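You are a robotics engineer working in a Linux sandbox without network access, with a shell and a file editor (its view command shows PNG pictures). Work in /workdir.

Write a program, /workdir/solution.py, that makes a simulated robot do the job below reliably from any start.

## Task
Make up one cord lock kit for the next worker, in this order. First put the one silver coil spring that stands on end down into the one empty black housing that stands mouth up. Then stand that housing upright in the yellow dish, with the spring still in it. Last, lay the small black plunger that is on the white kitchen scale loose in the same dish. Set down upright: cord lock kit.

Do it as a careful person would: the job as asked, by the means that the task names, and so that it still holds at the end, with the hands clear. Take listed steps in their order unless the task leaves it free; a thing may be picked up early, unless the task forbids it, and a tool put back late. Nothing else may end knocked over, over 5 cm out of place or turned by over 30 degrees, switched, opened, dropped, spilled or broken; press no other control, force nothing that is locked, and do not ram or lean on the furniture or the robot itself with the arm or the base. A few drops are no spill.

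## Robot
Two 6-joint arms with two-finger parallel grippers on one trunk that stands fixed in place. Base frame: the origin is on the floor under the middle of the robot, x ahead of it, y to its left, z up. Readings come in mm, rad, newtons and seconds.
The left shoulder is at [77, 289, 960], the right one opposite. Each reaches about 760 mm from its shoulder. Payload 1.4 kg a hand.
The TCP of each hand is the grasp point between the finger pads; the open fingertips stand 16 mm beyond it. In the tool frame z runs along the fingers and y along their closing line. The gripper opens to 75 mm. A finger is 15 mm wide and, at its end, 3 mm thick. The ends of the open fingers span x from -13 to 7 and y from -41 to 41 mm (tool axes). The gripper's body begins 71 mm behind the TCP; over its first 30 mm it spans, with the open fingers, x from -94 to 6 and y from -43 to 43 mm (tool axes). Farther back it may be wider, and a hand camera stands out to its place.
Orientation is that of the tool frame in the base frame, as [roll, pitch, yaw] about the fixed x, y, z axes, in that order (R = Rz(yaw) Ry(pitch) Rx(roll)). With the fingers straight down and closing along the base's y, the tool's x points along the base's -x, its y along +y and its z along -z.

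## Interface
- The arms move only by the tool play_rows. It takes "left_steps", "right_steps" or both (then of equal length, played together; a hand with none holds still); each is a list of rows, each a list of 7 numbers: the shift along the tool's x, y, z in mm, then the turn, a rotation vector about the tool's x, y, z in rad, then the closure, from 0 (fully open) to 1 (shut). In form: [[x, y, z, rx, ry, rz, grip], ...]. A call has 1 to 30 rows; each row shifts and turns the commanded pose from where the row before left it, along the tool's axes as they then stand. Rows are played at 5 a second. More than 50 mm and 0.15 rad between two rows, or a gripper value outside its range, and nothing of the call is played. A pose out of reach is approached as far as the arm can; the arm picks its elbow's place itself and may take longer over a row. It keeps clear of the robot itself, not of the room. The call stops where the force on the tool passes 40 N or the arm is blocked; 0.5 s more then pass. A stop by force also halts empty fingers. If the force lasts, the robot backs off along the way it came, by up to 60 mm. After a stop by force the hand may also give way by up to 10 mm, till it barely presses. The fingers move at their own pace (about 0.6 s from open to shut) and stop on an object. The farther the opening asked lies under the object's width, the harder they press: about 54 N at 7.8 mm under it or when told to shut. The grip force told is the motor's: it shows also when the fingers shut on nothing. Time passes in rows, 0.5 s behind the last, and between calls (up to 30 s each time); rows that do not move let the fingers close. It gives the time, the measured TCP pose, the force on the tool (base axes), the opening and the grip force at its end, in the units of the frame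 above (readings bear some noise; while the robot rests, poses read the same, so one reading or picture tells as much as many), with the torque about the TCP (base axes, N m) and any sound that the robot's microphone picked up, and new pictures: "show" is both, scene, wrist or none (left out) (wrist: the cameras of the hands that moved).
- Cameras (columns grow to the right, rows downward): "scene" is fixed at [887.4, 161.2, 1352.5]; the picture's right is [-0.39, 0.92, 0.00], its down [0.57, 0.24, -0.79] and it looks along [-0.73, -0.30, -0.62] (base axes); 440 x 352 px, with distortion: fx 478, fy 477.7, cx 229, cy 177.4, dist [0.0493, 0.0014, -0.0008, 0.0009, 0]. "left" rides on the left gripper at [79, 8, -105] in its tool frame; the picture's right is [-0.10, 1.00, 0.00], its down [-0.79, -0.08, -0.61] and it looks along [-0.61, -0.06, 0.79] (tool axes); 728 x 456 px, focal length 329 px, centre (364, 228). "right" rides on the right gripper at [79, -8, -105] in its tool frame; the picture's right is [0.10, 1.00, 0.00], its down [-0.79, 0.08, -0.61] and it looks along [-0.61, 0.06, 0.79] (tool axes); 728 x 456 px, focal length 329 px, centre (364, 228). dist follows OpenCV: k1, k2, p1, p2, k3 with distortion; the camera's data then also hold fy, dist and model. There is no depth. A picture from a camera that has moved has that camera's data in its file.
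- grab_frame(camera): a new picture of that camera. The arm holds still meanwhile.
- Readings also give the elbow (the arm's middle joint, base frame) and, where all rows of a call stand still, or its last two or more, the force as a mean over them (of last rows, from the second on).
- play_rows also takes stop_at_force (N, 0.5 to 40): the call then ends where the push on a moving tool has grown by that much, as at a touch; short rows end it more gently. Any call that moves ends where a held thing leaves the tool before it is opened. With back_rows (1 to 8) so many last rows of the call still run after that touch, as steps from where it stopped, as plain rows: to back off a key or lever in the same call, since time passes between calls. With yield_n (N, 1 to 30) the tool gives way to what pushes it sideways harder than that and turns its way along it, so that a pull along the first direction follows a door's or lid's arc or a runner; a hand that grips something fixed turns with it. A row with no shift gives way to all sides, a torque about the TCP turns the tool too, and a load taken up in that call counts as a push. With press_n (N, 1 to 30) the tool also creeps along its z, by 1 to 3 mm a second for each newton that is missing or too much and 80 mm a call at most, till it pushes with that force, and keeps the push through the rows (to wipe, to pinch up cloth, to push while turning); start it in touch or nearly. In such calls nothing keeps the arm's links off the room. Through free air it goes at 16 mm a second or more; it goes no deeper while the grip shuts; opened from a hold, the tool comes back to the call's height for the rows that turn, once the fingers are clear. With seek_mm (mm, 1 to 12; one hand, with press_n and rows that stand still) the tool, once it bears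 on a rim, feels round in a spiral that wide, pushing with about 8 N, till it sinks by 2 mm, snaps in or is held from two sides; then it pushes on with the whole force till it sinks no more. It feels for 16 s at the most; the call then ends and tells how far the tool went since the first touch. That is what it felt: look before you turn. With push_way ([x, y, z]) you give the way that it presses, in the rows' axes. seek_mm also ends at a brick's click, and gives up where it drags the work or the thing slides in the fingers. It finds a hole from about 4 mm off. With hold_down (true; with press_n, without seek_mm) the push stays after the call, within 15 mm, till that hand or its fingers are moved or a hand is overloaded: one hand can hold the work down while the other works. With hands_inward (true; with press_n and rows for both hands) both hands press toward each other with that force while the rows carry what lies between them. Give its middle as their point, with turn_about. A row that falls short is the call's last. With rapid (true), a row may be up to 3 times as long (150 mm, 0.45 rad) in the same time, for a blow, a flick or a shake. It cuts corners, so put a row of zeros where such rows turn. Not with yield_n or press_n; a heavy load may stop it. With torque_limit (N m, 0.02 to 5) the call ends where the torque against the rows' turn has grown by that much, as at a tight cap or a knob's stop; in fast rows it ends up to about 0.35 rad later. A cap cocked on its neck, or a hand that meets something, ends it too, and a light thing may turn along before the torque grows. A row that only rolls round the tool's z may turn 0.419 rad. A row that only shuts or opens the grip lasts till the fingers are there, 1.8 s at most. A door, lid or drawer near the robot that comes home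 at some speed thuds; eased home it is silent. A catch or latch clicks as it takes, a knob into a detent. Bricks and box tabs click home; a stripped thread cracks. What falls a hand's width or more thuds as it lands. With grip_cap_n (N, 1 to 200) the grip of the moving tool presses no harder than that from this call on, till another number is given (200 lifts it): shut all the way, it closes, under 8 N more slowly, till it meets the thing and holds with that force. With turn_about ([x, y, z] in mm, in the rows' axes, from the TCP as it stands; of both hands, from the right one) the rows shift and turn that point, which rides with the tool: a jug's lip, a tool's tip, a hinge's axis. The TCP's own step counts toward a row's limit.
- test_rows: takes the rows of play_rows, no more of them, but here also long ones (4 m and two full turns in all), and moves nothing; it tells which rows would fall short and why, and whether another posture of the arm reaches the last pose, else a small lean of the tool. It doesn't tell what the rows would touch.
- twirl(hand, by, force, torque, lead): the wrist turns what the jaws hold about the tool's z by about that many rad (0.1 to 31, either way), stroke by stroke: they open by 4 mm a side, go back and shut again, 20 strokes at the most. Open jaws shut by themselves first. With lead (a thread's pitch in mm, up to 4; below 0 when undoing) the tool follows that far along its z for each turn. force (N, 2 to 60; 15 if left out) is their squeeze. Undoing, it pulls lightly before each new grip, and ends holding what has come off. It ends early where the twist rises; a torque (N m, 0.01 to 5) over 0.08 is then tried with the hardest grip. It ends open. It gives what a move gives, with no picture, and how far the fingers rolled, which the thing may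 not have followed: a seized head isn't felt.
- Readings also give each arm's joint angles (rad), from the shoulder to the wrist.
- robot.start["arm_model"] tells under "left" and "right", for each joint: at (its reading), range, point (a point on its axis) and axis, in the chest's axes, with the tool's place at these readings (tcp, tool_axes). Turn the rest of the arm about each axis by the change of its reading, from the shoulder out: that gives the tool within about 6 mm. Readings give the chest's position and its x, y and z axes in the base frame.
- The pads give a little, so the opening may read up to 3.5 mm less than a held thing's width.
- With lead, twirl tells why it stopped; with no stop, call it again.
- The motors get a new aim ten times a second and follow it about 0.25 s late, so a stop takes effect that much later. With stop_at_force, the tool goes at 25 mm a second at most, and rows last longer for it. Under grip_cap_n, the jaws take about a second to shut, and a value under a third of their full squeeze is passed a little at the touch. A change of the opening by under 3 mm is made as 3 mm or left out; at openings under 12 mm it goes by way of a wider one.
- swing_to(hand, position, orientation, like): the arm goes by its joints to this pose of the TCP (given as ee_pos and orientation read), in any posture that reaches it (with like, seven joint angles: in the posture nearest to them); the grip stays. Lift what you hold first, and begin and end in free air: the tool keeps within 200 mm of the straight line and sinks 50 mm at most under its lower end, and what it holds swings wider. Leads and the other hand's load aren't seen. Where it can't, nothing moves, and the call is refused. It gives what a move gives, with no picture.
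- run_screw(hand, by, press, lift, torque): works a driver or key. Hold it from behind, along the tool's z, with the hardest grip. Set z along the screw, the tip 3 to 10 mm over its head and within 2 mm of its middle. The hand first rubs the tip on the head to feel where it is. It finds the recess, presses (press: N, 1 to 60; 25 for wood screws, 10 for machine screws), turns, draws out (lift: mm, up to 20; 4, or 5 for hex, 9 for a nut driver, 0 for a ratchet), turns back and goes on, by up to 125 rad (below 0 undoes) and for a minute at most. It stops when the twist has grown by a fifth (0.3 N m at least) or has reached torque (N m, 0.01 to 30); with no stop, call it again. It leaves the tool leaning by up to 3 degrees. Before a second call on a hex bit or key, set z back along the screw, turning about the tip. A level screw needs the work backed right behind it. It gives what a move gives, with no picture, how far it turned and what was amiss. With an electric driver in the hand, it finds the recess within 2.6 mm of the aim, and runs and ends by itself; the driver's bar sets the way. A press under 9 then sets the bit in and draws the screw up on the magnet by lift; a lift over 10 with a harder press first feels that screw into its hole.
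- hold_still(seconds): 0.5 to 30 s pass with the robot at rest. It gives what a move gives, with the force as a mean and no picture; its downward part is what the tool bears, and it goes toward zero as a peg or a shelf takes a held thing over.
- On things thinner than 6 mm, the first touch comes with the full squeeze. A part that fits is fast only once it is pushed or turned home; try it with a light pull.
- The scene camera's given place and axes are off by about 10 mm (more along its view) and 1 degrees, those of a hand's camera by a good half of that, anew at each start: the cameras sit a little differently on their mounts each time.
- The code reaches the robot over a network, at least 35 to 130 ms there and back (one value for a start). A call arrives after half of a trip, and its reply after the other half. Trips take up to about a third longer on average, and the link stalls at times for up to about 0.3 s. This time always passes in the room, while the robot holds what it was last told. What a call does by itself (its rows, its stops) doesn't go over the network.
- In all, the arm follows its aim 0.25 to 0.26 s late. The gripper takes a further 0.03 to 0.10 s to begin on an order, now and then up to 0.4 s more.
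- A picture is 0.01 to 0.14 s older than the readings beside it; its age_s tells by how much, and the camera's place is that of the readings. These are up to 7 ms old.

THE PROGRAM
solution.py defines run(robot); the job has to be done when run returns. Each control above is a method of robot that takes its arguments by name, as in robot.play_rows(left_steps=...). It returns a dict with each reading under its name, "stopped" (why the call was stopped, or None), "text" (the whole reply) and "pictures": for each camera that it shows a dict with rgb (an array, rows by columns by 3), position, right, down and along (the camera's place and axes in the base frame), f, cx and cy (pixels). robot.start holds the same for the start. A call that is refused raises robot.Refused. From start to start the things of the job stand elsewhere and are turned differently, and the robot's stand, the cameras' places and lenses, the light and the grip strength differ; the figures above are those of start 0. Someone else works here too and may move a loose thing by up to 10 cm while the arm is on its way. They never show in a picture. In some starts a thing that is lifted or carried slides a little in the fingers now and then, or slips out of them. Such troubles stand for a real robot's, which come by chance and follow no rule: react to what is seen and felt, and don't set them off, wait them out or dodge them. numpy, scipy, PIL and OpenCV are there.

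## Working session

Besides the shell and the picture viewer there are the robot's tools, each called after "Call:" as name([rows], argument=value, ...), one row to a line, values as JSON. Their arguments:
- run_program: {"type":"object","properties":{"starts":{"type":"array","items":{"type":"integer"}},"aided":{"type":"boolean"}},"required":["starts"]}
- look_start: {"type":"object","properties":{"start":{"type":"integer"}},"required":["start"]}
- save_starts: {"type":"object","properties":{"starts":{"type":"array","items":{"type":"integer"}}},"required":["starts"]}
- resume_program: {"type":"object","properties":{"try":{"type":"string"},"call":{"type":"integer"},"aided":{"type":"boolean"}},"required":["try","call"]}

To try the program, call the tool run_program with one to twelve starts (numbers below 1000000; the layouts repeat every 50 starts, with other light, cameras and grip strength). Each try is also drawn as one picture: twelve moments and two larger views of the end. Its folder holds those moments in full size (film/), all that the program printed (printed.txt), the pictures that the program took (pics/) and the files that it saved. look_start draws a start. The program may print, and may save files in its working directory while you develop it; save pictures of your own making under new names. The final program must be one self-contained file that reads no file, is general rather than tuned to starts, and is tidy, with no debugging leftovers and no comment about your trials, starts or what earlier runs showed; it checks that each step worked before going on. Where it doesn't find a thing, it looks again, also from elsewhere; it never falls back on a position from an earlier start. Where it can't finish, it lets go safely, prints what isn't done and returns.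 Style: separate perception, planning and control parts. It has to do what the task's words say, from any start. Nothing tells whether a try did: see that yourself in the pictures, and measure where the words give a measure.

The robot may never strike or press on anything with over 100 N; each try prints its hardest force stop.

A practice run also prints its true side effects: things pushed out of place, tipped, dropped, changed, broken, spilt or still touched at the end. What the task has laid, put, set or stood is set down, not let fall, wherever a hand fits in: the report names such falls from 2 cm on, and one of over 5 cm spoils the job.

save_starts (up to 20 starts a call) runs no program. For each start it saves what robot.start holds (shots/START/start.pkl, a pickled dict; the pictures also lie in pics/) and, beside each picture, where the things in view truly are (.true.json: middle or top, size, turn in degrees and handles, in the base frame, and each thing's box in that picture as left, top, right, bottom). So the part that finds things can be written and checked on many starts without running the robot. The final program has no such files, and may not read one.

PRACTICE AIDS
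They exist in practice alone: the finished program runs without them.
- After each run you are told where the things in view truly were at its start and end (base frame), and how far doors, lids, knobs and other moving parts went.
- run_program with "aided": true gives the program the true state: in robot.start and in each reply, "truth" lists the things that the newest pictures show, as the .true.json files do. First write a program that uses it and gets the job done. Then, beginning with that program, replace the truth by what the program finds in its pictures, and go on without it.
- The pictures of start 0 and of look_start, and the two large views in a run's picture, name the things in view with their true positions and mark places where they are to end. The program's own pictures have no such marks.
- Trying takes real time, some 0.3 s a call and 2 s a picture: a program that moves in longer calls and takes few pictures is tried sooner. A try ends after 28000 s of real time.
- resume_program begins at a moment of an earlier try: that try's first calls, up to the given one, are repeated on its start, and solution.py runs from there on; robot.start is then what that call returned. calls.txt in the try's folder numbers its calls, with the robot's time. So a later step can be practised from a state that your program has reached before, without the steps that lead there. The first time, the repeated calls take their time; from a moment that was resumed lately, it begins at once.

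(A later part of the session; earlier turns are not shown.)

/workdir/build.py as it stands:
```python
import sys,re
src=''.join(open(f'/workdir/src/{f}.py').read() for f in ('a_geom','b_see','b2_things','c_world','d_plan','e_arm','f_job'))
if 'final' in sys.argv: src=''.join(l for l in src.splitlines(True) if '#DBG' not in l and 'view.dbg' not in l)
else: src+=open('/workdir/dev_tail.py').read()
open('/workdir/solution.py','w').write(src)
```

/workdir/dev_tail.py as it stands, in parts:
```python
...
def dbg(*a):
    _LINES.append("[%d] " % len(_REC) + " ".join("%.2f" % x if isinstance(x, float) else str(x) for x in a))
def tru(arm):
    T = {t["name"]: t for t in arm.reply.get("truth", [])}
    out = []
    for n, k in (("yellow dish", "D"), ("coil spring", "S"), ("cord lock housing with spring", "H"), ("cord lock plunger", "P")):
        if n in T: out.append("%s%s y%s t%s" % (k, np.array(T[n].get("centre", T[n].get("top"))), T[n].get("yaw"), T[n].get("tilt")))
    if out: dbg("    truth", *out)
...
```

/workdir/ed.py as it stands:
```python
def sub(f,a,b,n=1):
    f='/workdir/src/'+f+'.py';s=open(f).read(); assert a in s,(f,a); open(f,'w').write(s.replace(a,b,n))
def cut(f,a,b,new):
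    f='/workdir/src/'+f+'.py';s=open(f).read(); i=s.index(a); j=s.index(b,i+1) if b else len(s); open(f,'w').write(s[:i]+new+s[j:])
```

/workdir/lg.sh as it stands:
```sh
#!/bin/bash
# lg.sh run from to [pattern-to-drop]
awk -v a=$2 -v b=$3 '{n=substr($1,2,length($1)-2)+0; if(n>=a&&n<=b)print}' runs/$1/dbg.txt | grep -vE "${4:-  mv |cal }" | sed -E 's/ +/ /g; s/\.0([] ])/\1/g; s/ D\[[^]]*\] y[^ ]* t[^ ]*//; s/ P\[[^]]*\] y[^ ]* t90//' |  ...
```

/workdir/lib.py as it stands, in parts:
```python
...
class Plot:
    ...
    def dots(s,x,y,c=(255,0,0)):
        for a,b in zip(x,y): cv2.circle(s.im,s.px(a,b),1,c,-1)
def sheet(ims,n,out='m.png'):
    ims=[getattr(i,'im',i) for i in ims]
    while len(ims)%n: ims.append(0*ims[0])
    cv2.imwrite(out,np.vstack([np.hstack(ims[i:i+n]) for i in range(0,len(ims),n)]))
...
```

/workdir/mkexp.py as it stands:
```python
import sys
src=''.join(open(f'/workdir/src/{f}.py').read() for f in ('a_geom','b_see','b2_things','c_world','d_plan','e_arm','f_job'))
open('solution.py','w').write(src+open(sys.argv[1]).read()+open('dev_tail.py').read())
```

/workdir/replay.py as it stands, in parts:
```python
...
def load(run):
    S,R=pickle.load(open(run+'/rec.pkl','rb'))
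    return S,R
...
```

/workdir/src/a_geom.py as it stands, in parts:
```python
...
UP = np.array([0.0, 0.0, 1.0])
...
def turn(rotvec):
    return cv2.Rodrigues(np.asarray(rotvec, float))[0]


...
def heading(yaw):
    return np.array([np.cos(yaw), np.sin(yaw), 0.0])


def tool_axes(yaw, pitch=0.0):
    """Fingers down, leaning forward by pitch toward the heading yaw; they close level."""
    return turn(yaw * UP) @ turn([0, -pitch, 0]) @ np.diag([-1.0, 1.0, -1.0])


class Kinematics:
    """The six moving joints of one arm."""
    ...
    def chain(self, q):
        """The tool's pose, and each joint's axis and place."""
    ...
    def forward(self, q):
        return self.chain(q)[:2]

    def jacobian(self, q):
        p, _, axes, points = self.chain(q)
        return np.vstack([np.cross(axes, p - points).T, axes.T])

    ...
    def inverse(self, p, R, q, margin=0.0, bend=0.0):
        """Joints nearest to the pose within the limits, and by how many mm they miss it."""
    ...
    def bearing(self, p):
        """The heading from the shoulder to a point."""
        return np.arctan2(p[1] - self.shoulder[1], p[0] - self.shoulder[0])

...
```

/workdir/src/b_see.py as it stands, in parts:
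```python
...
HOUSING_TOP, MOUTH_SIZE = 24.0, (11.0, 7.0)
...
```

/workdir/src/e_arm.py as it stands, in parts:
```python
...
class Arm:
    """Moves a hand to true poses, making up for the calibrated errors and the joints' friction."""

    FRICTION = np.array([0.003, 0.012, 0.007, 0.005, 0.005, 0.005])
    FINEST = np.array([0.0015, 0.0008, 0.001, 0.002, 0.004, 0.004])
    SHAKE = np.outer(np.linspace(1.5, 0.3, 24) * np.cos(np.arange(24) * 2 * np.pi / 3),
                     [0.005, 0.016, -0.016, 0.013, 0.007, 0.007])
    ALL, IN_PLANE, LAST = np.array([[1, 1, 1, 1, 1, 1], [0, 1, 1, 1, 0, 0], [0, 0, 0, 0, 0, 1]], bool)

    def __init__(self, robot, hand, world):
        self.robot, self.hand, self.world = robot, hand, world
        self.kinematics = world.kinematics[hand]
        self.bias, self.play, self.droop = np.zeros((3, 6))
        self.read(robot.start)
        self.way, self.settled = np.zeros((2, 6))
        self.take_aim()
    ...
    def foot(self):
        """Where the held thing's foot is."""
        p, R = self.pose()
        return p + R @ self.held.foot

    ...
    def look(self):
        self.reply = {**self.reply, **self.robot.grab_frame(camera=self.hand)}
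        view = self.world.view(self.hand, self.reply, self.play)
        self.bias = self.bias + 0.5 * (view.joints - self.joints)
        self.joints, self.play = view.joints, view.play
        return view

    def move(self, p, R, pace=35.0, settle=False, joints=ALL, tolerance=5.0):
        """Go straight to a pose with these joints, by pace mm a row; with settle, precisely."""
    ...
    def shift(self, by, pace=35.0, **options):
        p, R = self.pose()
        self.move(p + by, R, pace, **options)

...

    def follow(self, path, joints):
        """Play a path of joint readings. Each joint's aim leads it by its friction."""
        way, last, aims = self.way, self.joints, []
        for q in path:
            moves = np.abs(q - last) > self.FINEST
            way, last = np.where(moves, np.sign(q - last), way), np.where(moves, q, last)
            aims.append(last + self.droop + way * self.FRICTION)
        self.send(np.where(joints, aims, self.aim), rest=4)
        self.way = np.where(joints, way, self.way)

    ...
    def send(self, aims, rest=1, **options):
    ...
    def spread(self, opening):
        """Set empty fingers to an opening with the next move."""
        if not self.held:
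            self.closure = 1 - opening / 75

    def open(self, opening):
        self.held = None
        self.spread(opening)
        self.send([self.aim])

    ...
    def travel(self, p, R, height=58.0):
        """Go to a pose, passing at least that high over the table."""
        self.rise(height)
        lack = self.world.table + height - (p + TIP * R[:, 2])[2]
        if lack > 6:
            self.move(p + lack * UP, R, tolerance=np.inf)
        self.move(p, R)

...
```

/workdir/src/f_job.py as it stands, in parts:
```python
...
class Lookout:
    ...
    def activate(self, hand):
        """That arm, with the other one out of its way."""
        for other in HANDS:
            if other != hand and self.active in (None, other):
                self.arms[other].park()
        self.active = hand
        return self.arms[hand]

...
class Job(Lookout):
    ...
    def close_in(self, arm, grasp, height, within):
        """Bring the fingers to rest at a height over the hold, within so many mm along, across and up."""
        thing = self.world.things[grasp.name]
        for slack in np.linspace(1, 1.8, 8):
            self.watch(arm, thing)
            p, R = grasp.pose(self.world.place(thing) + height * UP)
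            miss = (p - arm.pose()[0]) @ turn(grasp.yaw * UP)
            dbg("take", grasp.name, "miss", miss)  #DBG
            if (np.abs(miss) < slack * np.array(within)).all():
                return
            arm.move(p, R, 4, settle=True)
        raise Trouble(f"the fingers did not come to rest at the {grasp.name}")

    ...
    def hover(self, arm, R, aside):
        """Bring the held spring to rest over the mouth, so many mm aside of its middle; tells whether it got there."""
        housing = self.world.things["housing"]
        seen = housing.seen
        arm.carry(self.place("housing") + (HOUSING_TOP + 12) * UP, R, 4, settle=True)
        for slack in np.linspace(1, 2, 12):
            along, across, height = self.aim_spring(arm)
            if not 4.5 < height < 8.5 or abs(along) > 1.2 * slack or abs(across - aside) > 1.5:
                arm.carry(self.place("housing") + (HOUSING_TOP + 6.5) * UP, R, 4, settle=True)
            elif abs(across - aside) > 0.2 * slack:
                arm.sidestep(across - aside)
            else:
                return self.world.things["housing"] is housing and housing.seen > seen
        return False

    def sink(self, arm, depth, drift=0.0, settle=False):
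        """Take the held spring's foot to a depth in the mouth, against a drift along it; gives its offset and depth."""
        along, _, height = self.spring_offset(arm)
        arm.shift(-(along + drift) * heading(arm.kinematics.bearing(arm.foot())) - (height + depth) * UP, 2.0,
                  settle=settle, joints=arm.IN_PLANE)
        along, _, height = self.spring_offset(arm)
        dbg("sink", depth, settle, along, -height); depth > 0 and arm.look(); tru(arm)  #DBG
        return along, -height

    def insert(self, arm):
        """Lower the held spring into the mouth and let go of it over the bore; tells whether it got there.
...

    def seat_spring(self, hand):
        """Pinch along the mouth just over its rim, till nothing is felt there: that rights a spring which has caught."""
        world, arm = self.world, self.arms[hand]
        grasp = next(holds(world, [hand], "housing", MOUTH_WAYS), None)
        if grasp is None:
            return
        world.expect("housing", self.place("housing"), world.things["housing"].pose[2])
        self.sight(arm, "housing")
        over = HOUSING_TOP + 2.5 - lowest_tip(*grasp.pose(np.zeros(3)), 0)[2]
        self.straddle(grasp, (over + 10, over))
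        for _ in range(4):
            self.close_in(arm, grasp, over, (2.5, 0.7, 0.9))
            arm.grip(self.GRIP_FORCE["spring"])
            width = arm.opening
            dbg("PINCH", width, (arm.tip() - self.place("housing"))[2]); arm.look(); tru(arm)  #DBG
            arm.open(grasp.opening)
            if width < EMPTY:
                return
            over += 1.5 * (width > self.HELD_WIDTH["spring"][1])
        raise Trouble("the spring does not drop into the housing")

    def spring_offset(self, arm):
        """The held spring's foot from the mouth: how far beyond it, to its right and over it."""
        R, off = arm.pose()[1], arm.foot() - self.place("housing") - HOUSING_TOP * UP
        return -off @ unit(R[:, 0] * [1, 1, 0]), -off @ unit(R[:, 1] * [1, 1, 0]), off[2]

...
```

View /workdir/m.png

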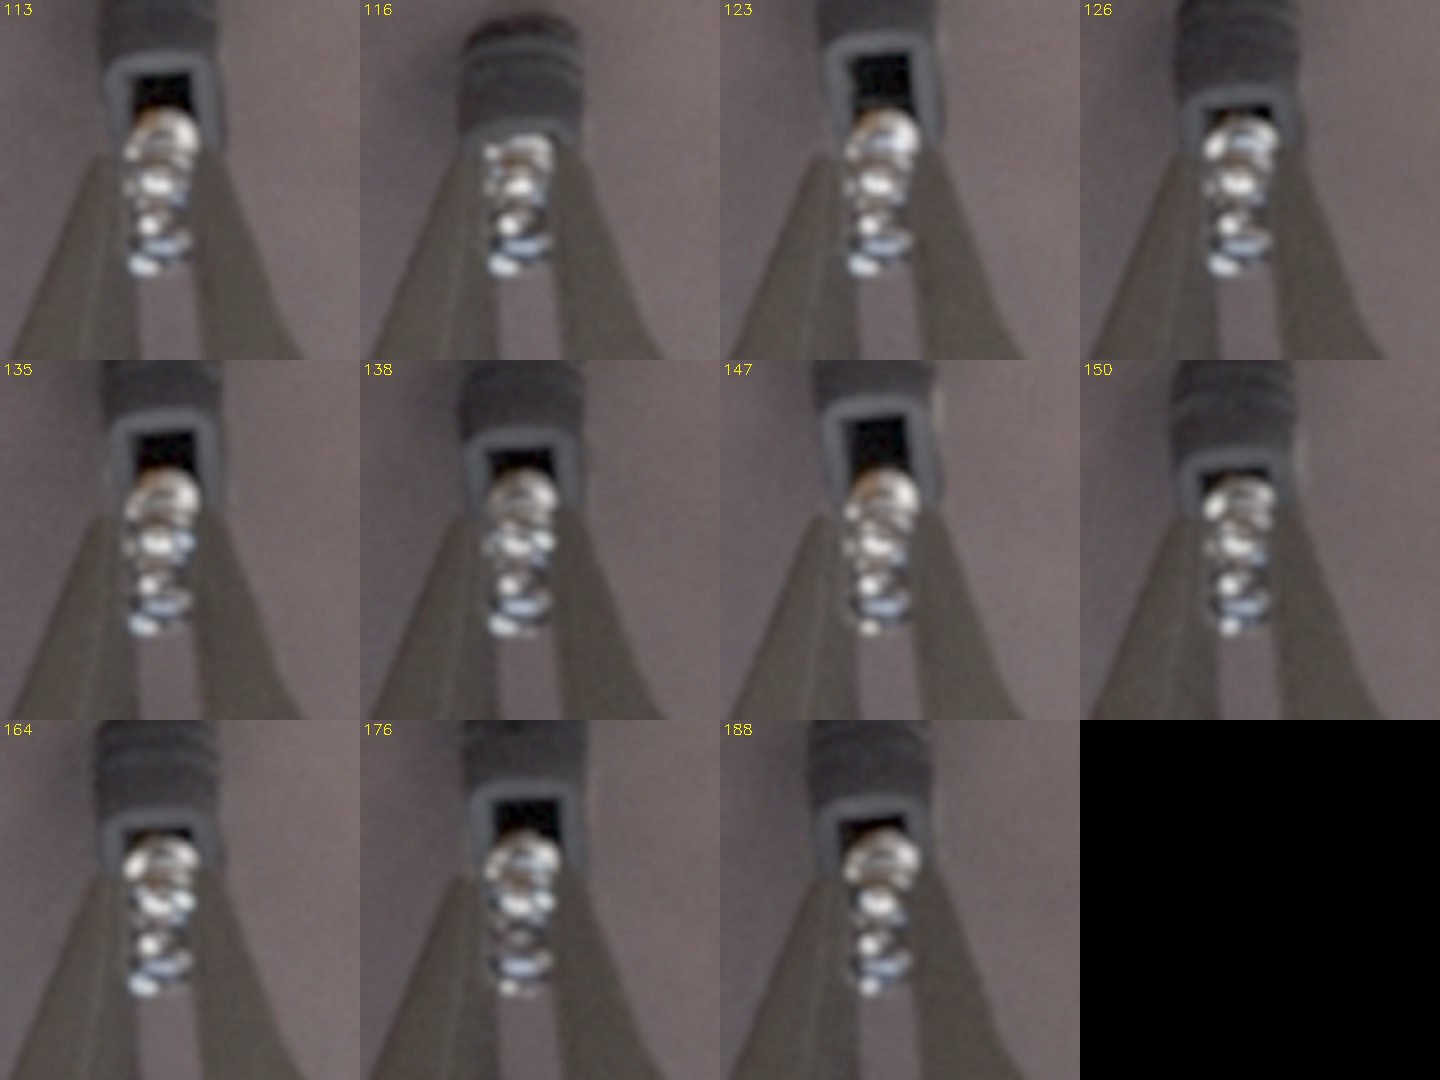

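```bash
cd /workdir && cat > t70.py <<'E'
import pickle,glob,sys,numpy as np
np.set_printoptions(suppress=True,linewidth=220,precision=1,floatmode='fixed')
for f in sorted(glob.glob('runs/033_start*/ex.pkl'))[:2]:
    out=pickle.load(open(f,'rb'))
    for r in (300,430):
        print(f,r)
        for o in out:
            if o[0]==r:
                J=o[3]*1e3; lag=J[:,6:]-J[:,:6]; d=np.diff(J[:,6:],axis=0)
                print('lag sh',lag[:,1],'el',lag[:,2],'wr',lag[:,3],'| daim sh',d[:,1],'wr',d[:,3])
E
python t70.py
```

```text
runs/033_start103/ex.pkl 300
lag sh [-4.9 11.3 16.7  7.4] el [ 1.1  0.4 -1.3  0.5] wr [ 0.8  3.0  1.6 -4.6] | daim sh [27.8 37.9  8.9] wr [-13.2 -11.5  -6.6]
lag sh [-4.3 11.8 13.1  6.9] el [-0.0  2.4  1.4 -1.4] wr [ 2.3 -3.9 -0.6 -0.8] | daim sh [30.2 40.4  5.1] wr [-14.0 -16.8  -1.3]
lag sh [-3.0 12.6 13.5  7.2] el [ 0.3 -1.8 -1.4 -0.8] wr [-2.2 -2.1  1.9 -1.6] | daim sh [32.4 36.4  5.9] wr [-18.6 -15.1   0.9]
lag sh [-6.4  4.8 10.5  9.2] el [2.9 1.1 1.9 1.4] wr [-3.4 -3.7 -4.9 -2.5] | daim sh [31.0 32.0 11.1] wr [-16.0 -15.6  -3.6]
lag sh [-1.8 11.7  9.2  4.7] el [-0.6  0.5 -1.3 -0.1] wr [-1.3 -2.2 -2.4 -3.7] | daim sh [33.0 36.6  0.8] wr [-17.3 -13.0  -5.4]
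lag sh [-5.2 10.9 13.7 12.0] el [ 3.8  0.3 -1.6 -1.4] wr [-2.3 -2.5 -1.6 -0.7] | daim sh [32.8 35.7  6.0] wr [-13.3 -17.0  -4.6]
lag sh [-3.5 13.7  8.7 -8.6] el [-0.2 -0.4 -1.2  1.2] wr [-4.0 -2.3 -4.8 -0.7] | daim sh [ 31.2  39.3 -24.9] wr [-19.5 -11.6  -6.9]
lag sh [-5.0 10.8  8.7  9.6] el [ 1.3  1.1 -1.2 -1.2] wr [-4.9 -3.3 -0.7 -4.1] | daim sh [31.1 37.9  0.8] wr [-17.9 -11.7  -3.4]
runs/033_start103/ex.pkl 430
lag sh [-1.6 18.7 19.6  6.3] el [ 4.3 -1.4 -2.8  3.5] wr [-5.0  0.7  4.6 -5.8] | daim sh [30.3 29.1  3.4] wr [-11.9  -6.8   0.1]
lag sh [-6.2 13.3 17.2  9.6] el [ 4.5 -3.0 -1.0  4.5] wr [-3.0  0.0  1.6 -4.4] | daim sh [24.9 27.3  8.3] wr [ -9.8 -10.9   0.7]
lag sh [-6.1 11.7 17.5  5.4] el [ 0.9  3.5 -3.5  2.9] wr [ 2.4 -6.7  2.6 -6.9] | daim sh [23.1 31.6  5.0] wr [ -7.9 -14.4   0.8]
lag sh [  0.2  17.4   7.1 -18.0] el [10.4 -2.1  3.2  2.8] wr [-4.0  6.1 -7.5 -7.4] | daim sh [ 35.6  21.9 -27.9] wr [ -6.8  -8.6 -11.5]
lag sh [-1.8 18.1 18.6 16.2] el [ 4.4 -4.5 -6.9 -3.5] wr [-4.8  3.6  6.2  1.9] | daim sh [28.1 26.7  2.5] wr [-13.9  -6.9  -1.8]
lag sh [  0.3  22.0  12.5 -14.7] el [ 1.1 -3.9 -1.1  4.0] wr [-3.5  4.5 -3.6 -0.5] | daim sh [ 27.8  30.9 -28.5] wr [-15.0  -3.7  -8.4]
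lag sh [-4.0 11.6 15.6  7.1] el [-1.3 -0.1 -0.3  2.8] wr [ 1.1 -3.8  0.4 -6.5] | daim sh [21.8 28.5  7.2] wr [-11.9 -11.5  11.5]
lag sh [-0.7 12.3 15.9 10.7] el [-1.7  2.6  0.0 -3.2] wr [-1.2 -2.2  1.1 -2.2] | daim sh [25.6 27.6  5.5] wr [-14.4  -5.2  -1.3]
runs/033_start120/ex.pkl 300
lag sh [-2.5 11.8 16.6 15.6] el [-1.7 -1.8 -5.6 -4.3] wr [ 4.2 -0.5 -1.0 -2.5] | daim sh [28.0 36.7  6.5] wr [-12.5 -18.0  -7.7]
lag sh [-3.4  4.9 10.9  5.9] el [-0.6 -3.9 -4.2 -1.4] wr [-1.0 -2.7 -0.9 -1.7] | daim sh [30.6 28.0 10.4] wr [-18.3 -18.5  -1.5]
lag sh [-5.6  6.3 11.9 13.5] el [ 0.8 -4.1 -4.6 -4.3] wr [-1.2 -1.9 -2.8 -3.2] | daim sh [30.0 30.4  9.9] wr [-15.7 -19.2  -4.5]
lag sh [-1.1  7.9  8.3  9.0] el [-0.1 -2.6 -2.3 -1.8] wr [ 0.1  1.7  0.1 -0.3] | daim sh [34.3 29.4  5.3] wr [-15.1 -14.3  -4.5]
lag sh [-3.8 13.2  9.1  9.2] el [3.6 0.4 0.2 0.1] wr [-0.6 -5.1 -2.0 -2.1] | daim sh [34.1 36.9  0.3] wr [-11.8 -21.1  -0.5]
lag sh [-4.4 11.0 13.3  9.6] el [-1.0 -2.5 -1.7 -3.8] wr [-0.9 -4.2 -1.5  0.9] | daim sh [29.3 36.7  7.5] wr [-17.6 -17.9   0.1]
lag sh [-4.0  6.1  7.5  6.2] el [-0.6 -0.8 -1.4 -0.8] wr [-0.6 -3.1 -2.7 -3.9] | daim sh [30.6 32.3  5.5] wr [-16.3 -16.1  -3.4]
lag sh [-4.0 12.0 12.8  7.1] el [ 3.0 -0.5 -5.0 -3.1] wr [-0.5 -3.5  6.8  3.9] | daim sh [33.7 35.7  1.9] wr [-12.2 -19.9  12.4]
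runs/033_start120/ex.pkl 430
lag sh [-4.1 14.2 13.6  6.9] el [ 3.4 -8.5 -4.8  3.0] wr [ 0.6 -2.7 -3.4 -3.6] | daim sh [26.9 23.6  4.9] wr [ -8.8 -21.2   0.1]
lag sh [-3.5  7.5 13.2  7.6] el [-4.0  5.9 -6.3  0.6] wr [ 0.0 -9.2  0.7 -5.5] | daim sh [23.0 29.0  1.9] wr [-16.3  -8.5  -2.8]
lag sh [-0.1 12.0 11.2 13.6] el [-5.1 -5.0 -3.2 -3.6] wr [ 3.7  0.2 -1.7  0.2] | daim sh [26.3 24.4  3.6] wr [-12.6 -11.3  -2.8]
lag sh [-2.9 11.0 12.0  9.6] el [ 3.2 -0.8  1.8  1.8] wr [-3.3 -4.5 -1.9  0.8] | daim sh [28.3 23.7  5.9] wr [-12.5 -12.4  12.5]
lag sh [-1.0 13.8 11.3  7.7] el [-5.3 -3.4 -2.4 -1.1] wr [ 5.2  0.2 -0.3 -2.8] | daim sh [24.8 28.0  1.5] wr [-11.1 -11.0  -2.2]
lag sh [-4.3 14.3 12.8  5.5] el [-1.7 -4.4 -0.9  4.9] wr [ 0.3  1.0  0.1 -7.0] | daim sh [23.8 29.2  3.8] wr [-13.2  -9.1  -0.5]
lag sh [ -5.2  11.6   9.6 -14.3] el [ 7.0 -0.3 -6.3 -1.8] wr [-5.1 -2.1  1.6 -1.9] | daim sh [ 28.4  24.6 -26.2] wr [-10.9 -10.9  -3.8]
lag sh [ -4.4  15.1   5.6 -15.9] el [-3.1 -5.3  4.2  4.3] wr [ 1.2  1.2 -3.6 -4.4] | daim sh [ 22.8  30.4 -24.7] wr [-13.4  -9.3   0.5]
```

```bash
cd /workdir && cat > t71.py <<'E'
from lib import *
S,REC=pickle.load(open('runs/033_start103/rec.pkl','rb'))
K=Kinematics(S,'right')
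np.set_printoptions(suppress=True,linewidth=220,precision=1,floatmode='fixed')
for i,(n,kw,r) in enumerate(REC):
    if 44<=i<66 and 'right_steps' in kw:
        q=np.array(r['right_joint angles'])[K.JOINTS];R=Rotation.from_euler('xyz',r['right_orientation']).as_matrix()
        qi=K.inverse(np.array(r['right_ee_pos']),R,q,-.1,-.1)[0]
        print(i,len(kw['right_steps']),q*1e3,(qi-q)*1e3,r['right_ee_pos'],r['right_contact_force'],round(r['clock'],1))
E
python t71.py
```

```text
44 2 [ 524.0  867.0 1023.0 1246.0 1571.0    0.0] [ 0.2  0.3 -1.3 -0.5 -0.6  0.5] [432.7, -84.7, 870.7] [1.2, 1.1, 0.4] 139.5
45 30 [ 524.0  881.0 1065.0 1192.0 1571.0    2.0] [-0.6  1.2 -2.3  1.5 -0.6 -0.2] [432.9, -84.9, 853.8] [-4.1, -2.8, -1.3] 146.0
46 10 [ 524.0  890.0 1070.0 1175.0 1571.0    2.0] [-0.3  2.1 -1.6  0.9 -0.6  0.0] [434.2, -84.0, 847.8] [-1.4, -1.1, 0.5] 148.6
47 14 [ 524.0  920.0 1070.0 1166.0 1571.0    2.0] [ 0.7  0.4 -0.2 -0.7  0.4  1.1] [433.0, -84.3, 835.4] [0.1, 0.1, 1.4] 152.0
48 6 [ 524.0  935.0 1065.0 1176.0 1571.0    2.0] [-0.8  2.2 -1.5 -0.2 -0.7 -0.4] [430.8, -86.2, 830.3] [-6.1, -2.7, -0.4] 153.7
49 9 [ 522.0  878.0 1026.0 1239.0 1569.0    2.0] [ 1.1  0.2  1.8 -1.6  0.2  0.4] [432.2, -85.2, 864.6] [0.9, -0.2, -1.1] 156.1
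50 30 [ 524.0  885.0 1066.0 1189.0 1571.0    2.0] [ 0.8  2.4 -2.9  1.9  0.4  1.1] [432.6, -84.5, 851.5] [-1.0, -0.9, -1.3] 162.7
51 8 [ 524.0  894.0 1068.0 1180.0 1571.0   -2.0] [ 0.2 -1.3  2.6 -1.9  0.4  0.5] [433.2, -84.7, 847.2] [-3.5, -2.3, 0.7] 164.9
52 13 [ 524.0  915.0 1070.0 1166.0 1571.0   -2.0] [ 0.9  1.1 -1.3 -0.4  0.4  1.3] [433.7, -84.0, 837.4] [0.1, -0.2, 1.6] 168.1
53 7 [ 524.0  930.0 1065.0 1173.0 1571.0   -2.0] [-1.1  2.0 -1.8 -0.7 -0.8  1.2] [432.3, -85.6, 832.3] [0.4, -0.6, 0.7] 170.1
54 9 [ 522.0  881.0 1019.0 1241.0 1571.0   -2.0] [-0.5 -0.5  2.6 -1.7  0.2  1.8] [433.6, -85.7, 865.0] [3.3, 1.6, -1.4] 172.4
55 30 [ 524.0  885.0 1068.0 1185.0 1571.0   -2.0] [ 0.3  1.7 -0.8  0.5  0.2  0.7] [433.0, -84.7, 850.7] [4.8, 1.5, 0.3] 179.0
56 8 [ 524.0  894.0 1063.0 1189.0 1571.0   -2.0] [ 0.2 -2.0  1.6 -2.2 -0.6  0.6] [432.8, -84.7, 849.1] [-4.4, -2.2, -0.1] 181.2
57 15 [ 524.0  918.0 1072.0 1164.0 1571.0   -2.0] [-0.2 -0.2 -0.3 -1.0 -0.8  0.2] [433.5, -84.5, 836.0] [-0.3, 0.6, 1.8] 184.8
58 6 [ 524.0  932.0 1068.0 1173.0 1571.0   -2.0] [ 0.1  2.8 -2.7  0.4 -0.7  0.4] [431.0, -85.8, 830.8] [-5.0, -1.8, 0.5] 186.6
59 9 [ 524.0  880.0 1014.0 1250.0 1571.0   -2.0] [-0.1 -2.4  3.8 -3.9  0.4  1.3] [432.8, -85.0, 867.3] [-1.4, -1.0, -1.4] 188.9
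60 30 [ 522.0  880.0 1056.0 1196.0 1571.0   -2.0] [ 1.7 -0.0  1.5 -3.0  0.4  2.1] [434.5, -84.1, 855.8] [1.3, 1.4, 1.1] 195.5
61 11 [ 524.0  899.0 1068.0 1180.0 1569.0   -2.0] [-0.1 -0.6  2.1 -4.0  0.2  0.2] [433.1, -84.5, 844.9] [-1.1, 0.5, 2.5] 198.3
62 12 [ 524.0  930.0 1066.0 1180.0 1569.0   -2.0] [ 0.2  0.6 -1.2  1.0  0.3  0.5] [429.9, -86.2, 833.0] [-2.7, -1.7, 0.8] 201.2
63 7 [ 522.0  929.0 1065.0 1171.0 1569.0   -2.0] [ 0.7 -1.2  0.1 -1.5  0.2  1.1] [432.8, -85.2, 833.5] [1.0, 0.4, -0.8] 203.3
64 8 [ 522.0  876.0 1023.0 1244.0 1571.0   -2.0] [ 1.5  1.8 -2.5  3.1  0.2  1.9] [432.0, -85.6, 866.7] [3.4, 2.2, -0.6] 205.4
65 30 [ 524.0  883.0 1065.0 1194.0 1569.0   -3.0] [-0.8 -0.1  0.2 -0.7  0.2  1.5] [432.3, -85.3, 853.0] [2.0, 1.8, -0.6] 212.0
```

```bash
cd /workdir && cat > t72.py <<'E'
from lib import *
np.set_printoptions(suppress=True,linewidth=220,precision=1,floatmode='fixed')
ims=[]
for st in (103,120):
  S,REC=pickle.load(open(f'runs/033_start{st}/rec.pkl','rb'))
  K=Kinematics(S,'right')
  R=Rotation.from_euler('xyz',S['right_orientation']).as_matrix();q=np.array(S['right_joint angles'])[K.JOINTS]
  q=K.inverse(np.array(S['right_ee_pos']),R,q,-.1,-.1)[0];p,R=K.forward(q);aim=q
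  D=[]
  for i,(n,kw,r) in enumerate(REC):
    if 'right_steps' in kw:
        for row in kw['right_steps']:
            p=p+R@row[:3];R=R@turn(row[3:6])
        q=np.array(r['right_joint angles'])[K.JOINTS]
        aim=K.inverse(p,R,q,-.1,-.1)[0]
        J=K.jacobian(q);tau=J[:3].T@r['right_contact_force']*1e-3+J[3:].T@r['right_ft_torque']
        D.append(np.r_[(aim-q)*1e3,tau,len(kw['right_steps'])])
        if 44<=i<60 and st==103: print(i,len(kw['right_steps']),(aim-q)*1e3,np.round(tau,2).tolist())
  D=np.array(D)
  for j in (1,2,3):
    P=Plot((-25,25),(-3,3) if j<3 else (-1,1),f'{st} j{j}',gx=10,gy=.5);P.dots(D[:,j],D[:,6+j]);ims.append(P)
sheet(ims,3)
E
python t72.py
```

```text
44 2 [ 1.0  1.4  3.2 -5.3 -0.7  0.3] [0.2, -0.28, -0.48, -0.34, -0.06, -0.03]
45 30 [-0.4 -0.3  1.8 -3.5 -0.2 -1.9] [-0.17, 1.02, 1.59, 1.09, 0.07, -0.01]
46 10 [-0.4 20.9 -3.2  1.9 -0.2 -1.9] [-0.13, 0.02, 0.42, 0.47, 0.01, 0.01]
47 14 [-0.4 20.2 -3.5  4.2 -0.2 -1.9] [-0.0, -0.55, -0.28, 0.08, -0.01, 0.02]
48 6 [-0.4  8.2  2.2 -6.1 -0.2 -1.9] [0.29, 1.02, 1.97, 1.56, -0.14, 0.05]
49 9 [  1.3 -16.8  -3.2  -0.4   1.4  -0.6] [-0.28, 0.36, 0.02, -0.24, 0.08, -0.02]
50 30 [-0.3 -3.7  1.4 -0.9 -0.1 -2.2] [-0.15, 0.67, 0.63, 0.26, 0.02, 0.02]
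51 8 [-0.3 11.8 -0.1 -1.9 -0.1  1.8] [-0.07, 0.19, 1.03, 1.04, 0.07, -0.04]
52 13 [-0.3 18.4 -2.4  1.2 -0.1  1.8] [-0.09, -0.69, -0.35, 0.05, 0.02, -0.02]
53 7 [-0.3 11.4  3.3 -5.5 -0.1  1.8] [-0.31, -0.27, -0.13, 0.05, 0.12, -0.03]
54 9 [  0.8 -20.3   4.6  -2.7  -0.9   0.5] [-0.13, 0.26, -0.64, -0.91, 0.05, 0.01]
55 30 [-0.5 -4.3 -0.1  3.2 -0.3  1.1] [-0.52, -0.62, -1.37, -1.12, 0.22, 0.0]
56 8 [-0.5  9.8  5.1 -9.0 -0.3  1.1] [0.13, 0.61, 1.4, 1.2, -0.03, 0.01]
57 15 [-0.5 17.3 -3.9  1.6 -0.3  1.3] [0.27, -0.7, -0.33, 0.12, -0.11, 0.05]
58 6 [-0.5  8.2  0.2 -6.6 -0.3  1.3] [0.41, 0.46, 1.39, 1.26, -0.16, 0.03]
59 9 [ -0.2 -19.7   9.3 -10.5  -0.9  -0.1] [-0.07, 0.71, 0.71, 0.32, 0.02, -0.01]
```

View /workdir/m.png

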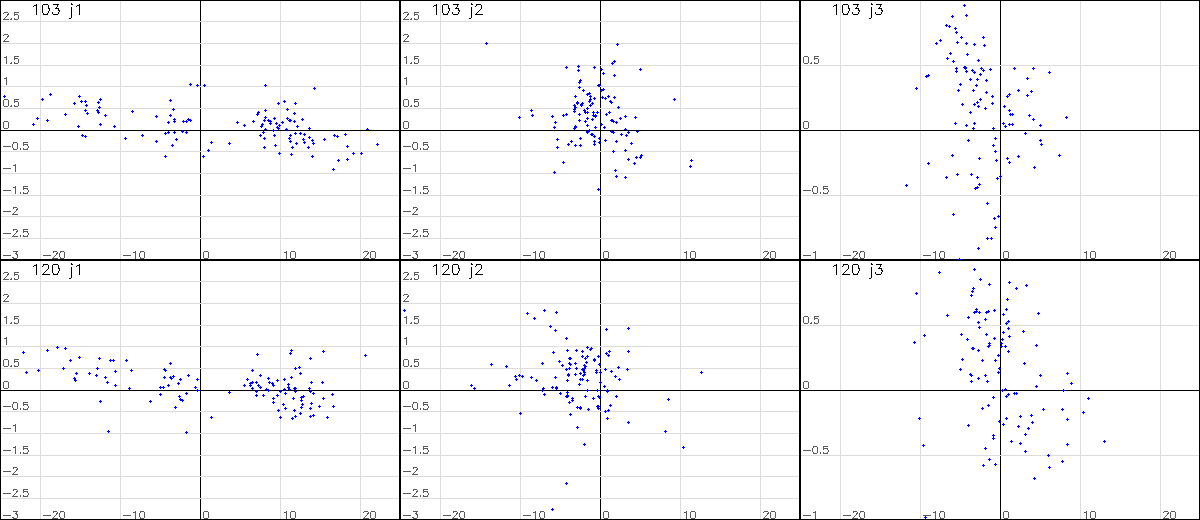

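```bash
cd /workdir && cat > e14.py <<'E'
def run(robot):
    job=Job(robot);job.activate('right');arm=job.arms['right'];K=arm.kinematics
    out=[]
    R=tool_axes(np.radians(30));p=np.r_[K.shoulder[:2]+400*heading(np.radians(30))[:2],900.]
    arm.spread(20);arm.travel(p+10*UP,R);arm.move(p,R,4,settle=True)
    def rec(tag):
        v=arm.look(); r=arm.reply; J=K.jacobian(v.joints)
        out.append((tag,arm.aim.copy(),v.joints.copy(),J[:3].T@r['right_contact_force']*1e-3+J[3:].T@r['right_ft_torque']))
    rec('s')
    d=np.array([0,1,0,-1,0,0])*1e-3
    for k in range(24):
        arm.send([arm.aim+2.5*d],rest=4);rec('a')
    for k in range(3):
        arm.send([arm.aim],rest=4);rec('h')
    for k in range(6):
        arm.send(np.linspace(arm.aim,arm.aim+15*d,5)[1:],rest=4);rec('b')
        arm.send([arm.aim],rest=4);rec('h')
    pickle.dump(out,open('ex.pkl','wb'))
E
python mkexp.py e14.py
```

```text
(no output)
```

Call:
run_program(starts=[103])

```text
start 103: the program ran to its end; ended at 82 s after 82 calls; force stops 0; side effects: none; picture: runs/035_start103/film.png
truly, at the start (base frame, mm): coil spring middle [475.0, -201.0, 758.0], turned 179.0 degrees; housing pocket top [447.0, -139.0, 752.0], turned -134.0 degrees; cord lock housing with spring middle [447.0, -139.0, 762.0], turned -134.0 degrees; yellow dish top [672.0, -126.0, 757.0], turned 67.0 degrees; cord lock plunger middle [416.0, -1.0, 771.0], turned 90.0 degrees; kitchen scale middle [450.0, 29.0, 759.0], turned 90.0 degrees; kitchen scale tare button middle [536.0, 84.0, 769.0], slid to -0.0 (shut 0.0, open 2.0); bottle cap middle [650.0, 179.0, 940.0], turned 90.0 degrees; yellow parts dish middle [672.0, -126.0, 769.0], turned 67.0 degrees; hand brush middle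 [750.0, -261.0, 789.0], turned 180.0 degrees; green drinking bottle middle [650.0, 179.0, 849.0], turned 90.0 degrees
truly, at the end (base frame, mm): coil spring middle [475.0, -201.0, 758.0], turned 179.0 degrees; housing pocket top [447.0, -139.0, 752.0], turned -134.0 degrees; cord lock housing with spring middle [447.0, -139.0, 762.0], turned -134.0 degrees; yellow dish top [672.0, -126.0, 757.0], turned 67.0 degrees; cord lock plunger middle [416.0, -1.0, 771.0], turned 90.0 degrees; kitchen scale middle [450.0, 29.0, 759.0], turned 90.0 degrees; kitchen scale tare button middle [536.0, 84.0, 769.0], slid to -0.0 (shut 0.0, open 2.0); yellow parts dish middle [672.0, -126.0, 769.0], turned 67.0 degrees; hand brush middle [750.0, -261.0, 789.0], turned 180.0 degrees; green drinking bottle middle [650.0, 179.0, 849.0], turned 90.0 degrees; bottle cap middle [650.0, 179.0, 940.0], turned 90.0 degrees
truly, parts that move: kitchen scale tare button slides from 0 (shut) to 2 (open) mm: -0 at the start, -0 to -0 on the way, -0 at the end
```

```bash
cd /workdir && python - <<'E'
import pickle,numpy as np
np.set_printoptions(suppress=True,linewidth=220,precision=1,floatmode='fixed')
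out=pickle.load(open('runs/035_start103/ex.pkl','rb'))
for t,a,q,tau in out: print(t,(a-out[0][1])[1:4]*1e3,(q-out[0][2])[1:4]*1e3,'lag',(a-q)[1:4]*1e3,np.round(tau[1:4],2).tolist())
E
```

```text
s [0.0 0.0 0.0] [0.0 0.0 0.0] lag [-5.7  4.6 -4.3] [-0.06, -0.14, -0.11]
a [ 2.5  0.0 -2.5] [-0.0  0.3 -0.6] lag [-3.2  4.3 -6.1] [-0.2, -0.13, -0.0]
a [ 5.0  0.0 -5.0] [ 0.3  0.0 -0.9] lag [-1.0  4.6 -8.4] [0.29, 0.59, 0.43]
a [ 7.5  0.0 -7.5] [ 1.3 -0.9 -5.1] lag [ 0.5  5.5 -6.7] [0.01, 0.19, 0.23]
a [ 10.0   0.0 -10.0] [ 1.3 -0.5 -5.4] lag [ 3.0  5.0 -8.9] [-0.21, 0.29, 0.48]
a [ 12.5   0.0 -12.5] [ 1.6 -0.6 -6.5] lag [  5.2   5.1 -10.3] [0.16, 0.75, 0.72]
a [ 15.0   0.0 -15.0] [ 1.8 -1.1 -8.9] lag [  7.5   5.7 -10.4] [0.13, 0.87, 0.85]
a [ 17.5   0.0 -17.5] [ 6.5 -1.6 -9.4] lag [  5.4   6.2 -12.4] [0.49, 1.66, 1.48]
a [ 20.0   0.0 -20.0] [  6.4  -1.8 -14.7] lag [ 7.9  6.4 -9.6] [-0.03, 0.4, 0.49]
a [ 22.5   0.0 -22.5] [  8.0   0.1 -17.8] lag [ 8.9  4.5 -9.0] [-0.02, 0.58, 0.68]
a [ 25.0   0.0 -25.0] [  9.9  -1.6 -23.7] lag [ 9.4  6.2 -5.6] [-0.13, 0.22, 0.37]
a [ 27.5   0.0 -27.5] [ 13.7  -0.2 -24.3] lag [ 8.2  4.8 -7.5] [0.27, 0.55, 0.44]
a [ 30.0   0.0 -30.0] [ 15.0  -0.4 -26.0] lag [ 9.3  4.9 -8.3] [0.21, 1.15, 1.12]
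a [ 32.5   0.0 -32.5] [ 22.2  -1.1 -27.6] lag [ 4.7  5.6 -9.1] [0.78, 1.41, 1.0]
a [ 35.0   0.0 -35.0] [ 22.4  -1.0 -30.2] lag [ 6.9  5.6 -9.0] [0.0, 0.86, 0.94]
a [ 37.5   0.0 -37.5] [ 24.4  -0.5 -30.5] lag [  7.5   5.1 -11.3] [0.58, 1.6, 1.35]
a [ 40.0   0.0 -40.0] [ 26.8  -1.9 -33.9] lag [  7.5   6.4 -10.4] [0.15, 0.86, 0.84]
a [ 42.5   0.0 -42.5] [ 29.7  -2.2 -37.6] lag [ 7.1  6.8 -9.1] [0.18, 0.8, 0.77]
a [ 45.0   0.0 -45.0] [ 30.7  -1.7 -38.7] lag [  8.6   6.3 -10.6] [0.09, 0.78, 0.79]
a [ 47.5   0.0 -47.5] [ 34.3  -1.2 -41.5] lag [  7.5   5.8 -10.3] [-0.14, 0.59, 0.76]
a [ 50.0   0.0 -50.0] [ 39.0  -2.8 -42.6] lag [  5.3   7.4 -11.6] [0.53, 1.28, 1.06]
a [ 52.5   0.0 -52.5] [ 40.6  -3.7 -46.2] lag [  6.3   8.3 -10.6] [0.08, 0.72, 0.73]
a [ 55.0   0.0 -55.0] [ 44.2  -1.6 -47.8] lag [  5.1   6.2 -11.4] [0.19, 1.32, 1.33]
a [ 57.5   0.0 -57.5] [ 44.7  -2.6 -50.8] lag [  7.1   7.2 -11.0] [0.38, 0.88, 0.72]
a [ 60.0   0.0 -60.0] [ 47.2  -2.4 -51.8] lag [  7.2   7.0 -12.5] [0.82, 1.47, 1.05]
h [ 60.0   0.0 -60.0] [ 47.2  -2.0 -52.2] lag [  7.2   6.6 -12.1] [0.53, 1.22, 0.97]
h [ 60.0   0.0 -60.0] [ 47.6  -2.7 -51.9] lag [  6.8   7.3 -12.3] [0.15, 1.03, 1.06]
h [ 60.0   0.0 -60.0] [ 47.7  -3.1 -51.8] lag [  6.6   7.7 -12.4] [0.48, 1.14, 0.92]
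b [ 75.0   0.0 -75.0] [ 63.8  -2.7 -66.8] lag [  5.5   7.3 -12.4] [0.32, 1.15, 1.05]
h [ 75.0   0.0 -75.0] [ 63.7  -2.6 -66.9] lag [  5.6   7.2 -12.3] [0.34, 1.37, 1.29]
b [ 90.0   0.0 -90.0] [ 78.3  -3.7 -80.6] lag [  6.1   8.3 -13.6] [0.18, 1.19, 1.18]
h [ 90.0   0.0 -90.0] [ 78.9  -4.5 -80.6] lag [  5.4   9.1 -13.7] [0.51, 1.58, 1.38]
b [ 105.0    0.0 -105.0] [ 89.3  -4.3 -99.3] lag [ 10.0   8.9 -10.0] [0.01, 0.46, 0.51]
h [ 105.0    0.0 -105.0] [ 89.5  -4.2 -99.4] lag [ 9.8  8.8 -9.8] [-0.17, 0.43, 0.59]
b [ 120.0    0.0 -120.0] [ 106.6   -3.4 -113.0] lag [  7.7   8.0 -11.2] [0.18, 0.89, 0.86]
h [ 120.0    0.0 -120.0] [ 106.6   -3.5 -113.0] lag [  7.7   8.0 -11.3] [0.1, 0.93, 0.96]
b [ 135.0    0.0 -135.0] [ 126.3   -3.2 -127.4] lag [  3.1   7.8 -11.8] [0.36, 1.1, 1.01]
h [ 135.0    0.0 -135.0] [ 126.4   -3.5 -127.4] lag [  2.9   8.1 -11.9] [0.56, 1.26, 1.03]
b [ 150.0    0.0 -150.0] [ 131.7   -2.6 -145.1] lag [12.6  7.2 -9.1] [-0.35, -0.17, 0.05]
h [ 150.0    0.0 -150.0] [ 131.7   -1.9 -145.4] lag [12.7  6.5 -8.8] [-0.86, -0.44, 0.11]
```

```bash
cd /workdir && python - <<'E'
from ed import *
sub('e_arm','''    ALL, IN_PLANE, LAST = np.array([[1, 1, 1, 1, 1, 1], [0, 1, 1, 1, 0, 0], [0, 0, 0, 0, 0, 1]], bool)''',
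'''    ALL, IN_PLANE, PAIR, LAST = np.array([[1] * 6, [0, 1, 1, 1, 0, 0], [0, 1, 0, 1, 0, 0], [0] * 5 + [1]], bool)''')
sub('e_arm','''    def follow(self, path, joints):''','''    def inch(self, down, outward):
        """Move the held thing a small step with the shoulder and the wrist alone, neither of which turns back."""
        foot, (_, _, axes, points) = self.foot(), self.kinematics.chain(self.joints)
        turns = np.linalg.pinv(np.cross(axes, foot - points).T * self.PAIR)
        way = np.where(self.PAIR, np.sign(turns @ -UP), self.way)
        change = turns @ (outward * heading(self.kinematics.bearing(foot)) - down * UP)
        self.send([self.aim + way * np.maximum(way * change, 0) + 0.7 * (way - self.way) * self.FRICTION], rest=3)
        self.way = way

    def follow(self, path, joints):''')
cut('f_job','    def sink(self','    def seat_spring(self','''    def insert(self, arm, step=1.0):
        """Inch the held spring down into the mouth and let go of it over the bore; tells whether it got there."""
        (along, _, height), lags = self.spring_offset(arm), [0.0]
        for count in range(1, 22):
            arm.inch(step, -0.6 * along)
            arm.look()
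            along, across, height = self.spring_offset(arm)
            lag = height + count * step
            dbg("inch", along, across, height, lag, np.array(arm.reply[arm.hand + "_contact_force"])); tru(arm)  #DBG
            if height > 1.0:
                lags.append(lag)
            elif lag > np.mean(lags[-2:]) + 2.6 or abs(along) > 1.7:
                return False
            if -height > 3.8 and abs(along) < np.interp(-height, [4, 6.5], [0.5, 1.3]):
                arm.open(15)
                arm.look(); tru(arm)  #DBG
                arm.shift(30 * UP, 8)
                return True
            if -height > 6.5:
                return False
        return False

''')
sub('f_job','''            if not 4.5 < height < 8.5 or''','''            if not 5 < height < 9 or''')
sub('f_job','(HOUSING_TOP + 6.5) * UP','(HOUSING_TOP + 7) * UP')
sub('f_job','for slack in np.linspace(1, 1.8, 8):','for slack in np.linspace(1, 2, 12):')
E
cat > ins.sh <<'E'
#!/bin/bash
for d in runs/$1_*; do echo "== $d $(grep -E 'SPRING' $d/dbg.txt | head -1) $(grep -E 'PINCH' $d/dbg.txt | awk '{printf " pinch %s",$3}') glint $(grep glint $d/dbg.txt | awk '{printf " %s",$NF}' | awk '{for(i=NF-3;i<=NF;i++)printf " %s",$i}')"; grep -E "\] (inch|aim)" $d/dbg.txt | sed -E 's/ +/ /g' | awk '/aim/{last=$0} /inch/{ if(last!="")printf("\n%s ::",last); last=""; printf(" %.1f/%.1f",$3,$5)} END{print ""}' | grep -v '^$'; done 2>/dev/null | cut -c1-260
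E
./lg.sh 034_start109 215 240 "cal " | cut -c1-150
```

```text
[215] mv l 1 False lag [ 3.2 14.2 6.5 -4.6 3.9 -4.1] miss [ 0.5 -0.4 0.8]
[217] mv l 2 False lag [ 2.2 -15.2 -5.3 -0.8 3 -1.1] miss [-1.2 0.1 -1]
[218] mv l 8 False lag [ -4.1 -12.4 7.7 -8.6 -9.9 -9.2] miss [-0.5 0.1 -0.3]
[219] mv l 1 False lag [-2.5 8.2 2.8 -0.8 -5.9 -4.3] miss [-1 -0.2 -2.3]
[221] mv l 4 False lag [ 3.1 10.4 -11.9 6.2 3.2 4.9] miss [-0.7 0.3 -2]
[222] see plunger [-49.3 -34.2 0] 180 0.43
[223] mv l 6 False lag [ 4.5 19 -21 16.2 3.8 3.8] miss [ 0.3 0.9 -0.1]
[224] see plunger [ 2.3 -2.1 0] 179 0.35
[225] mv l 13 False lag [ 2.6 -12.1 -3.2 1.1 -9.5 -5.6] miss [-3.3 0.6 -2.4]
[226] see plunger [-0.4 -1.8 0] -179 0.44
[226] PLUNGER right 45.00 23.00
[227] mv l 13 False lag [-4.2 -7.4 6.2 3.1 1.7 3.4] miss [-1 0.2 1]
[228] mv r 14 False lag [ 2 16.2 -15.1 5.5 3.4 -9.6] miss [-1.7 -0.2 2.1]
[229] see plunger [15.7 4.3 -0] -178 0.47
[230] mv r 4 False lag [-2.9 9.9 -5.2 2.2 -6.1 -1.7] miss [-0.5 -0.5 1.8]
[231] see plunger [ 1 -0.6 0] -176 0.51
[231] TROUBLE the right hand can't reach [527 134 822]
[233] mv r 7 False lag [ 0.9 0 15.7 -11.6 9.5 9.3] miss [-0.1 -1.9 2.1]
[234] see housing [-1.1 -0.4 0] 26 0.74 glint 1.48
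[235] mv r 4 False lag [-2.4 1.8 8.6 -1.7 -1.4 -4.5] miss [0.8 0 1.7]
[236] see housing [1.3 0.9 0] 17 0.72 glint 0.82
[237] mv r 13 False lag [ 3.6 -19.6 22.9 -4.8 10.2 0.1] miss [ 0.7 -1.2 2.6]
[238] mv l 11 False lag [ 3.3 20.5 -30 18.5 4.4 -4.4] miss [-1.4 0.3 -1.8]
[239] see plunger [-0.5 -1 -0] -178 0.41
[240] mv l 7 False lag [1.5 9.2 1.1 1.3 3.8 4] miss [ 0.4 -0.8 0.7]
```

```bash
cd /workdir && python build.py && python -c "import solution"
```

```text
(no output)
```

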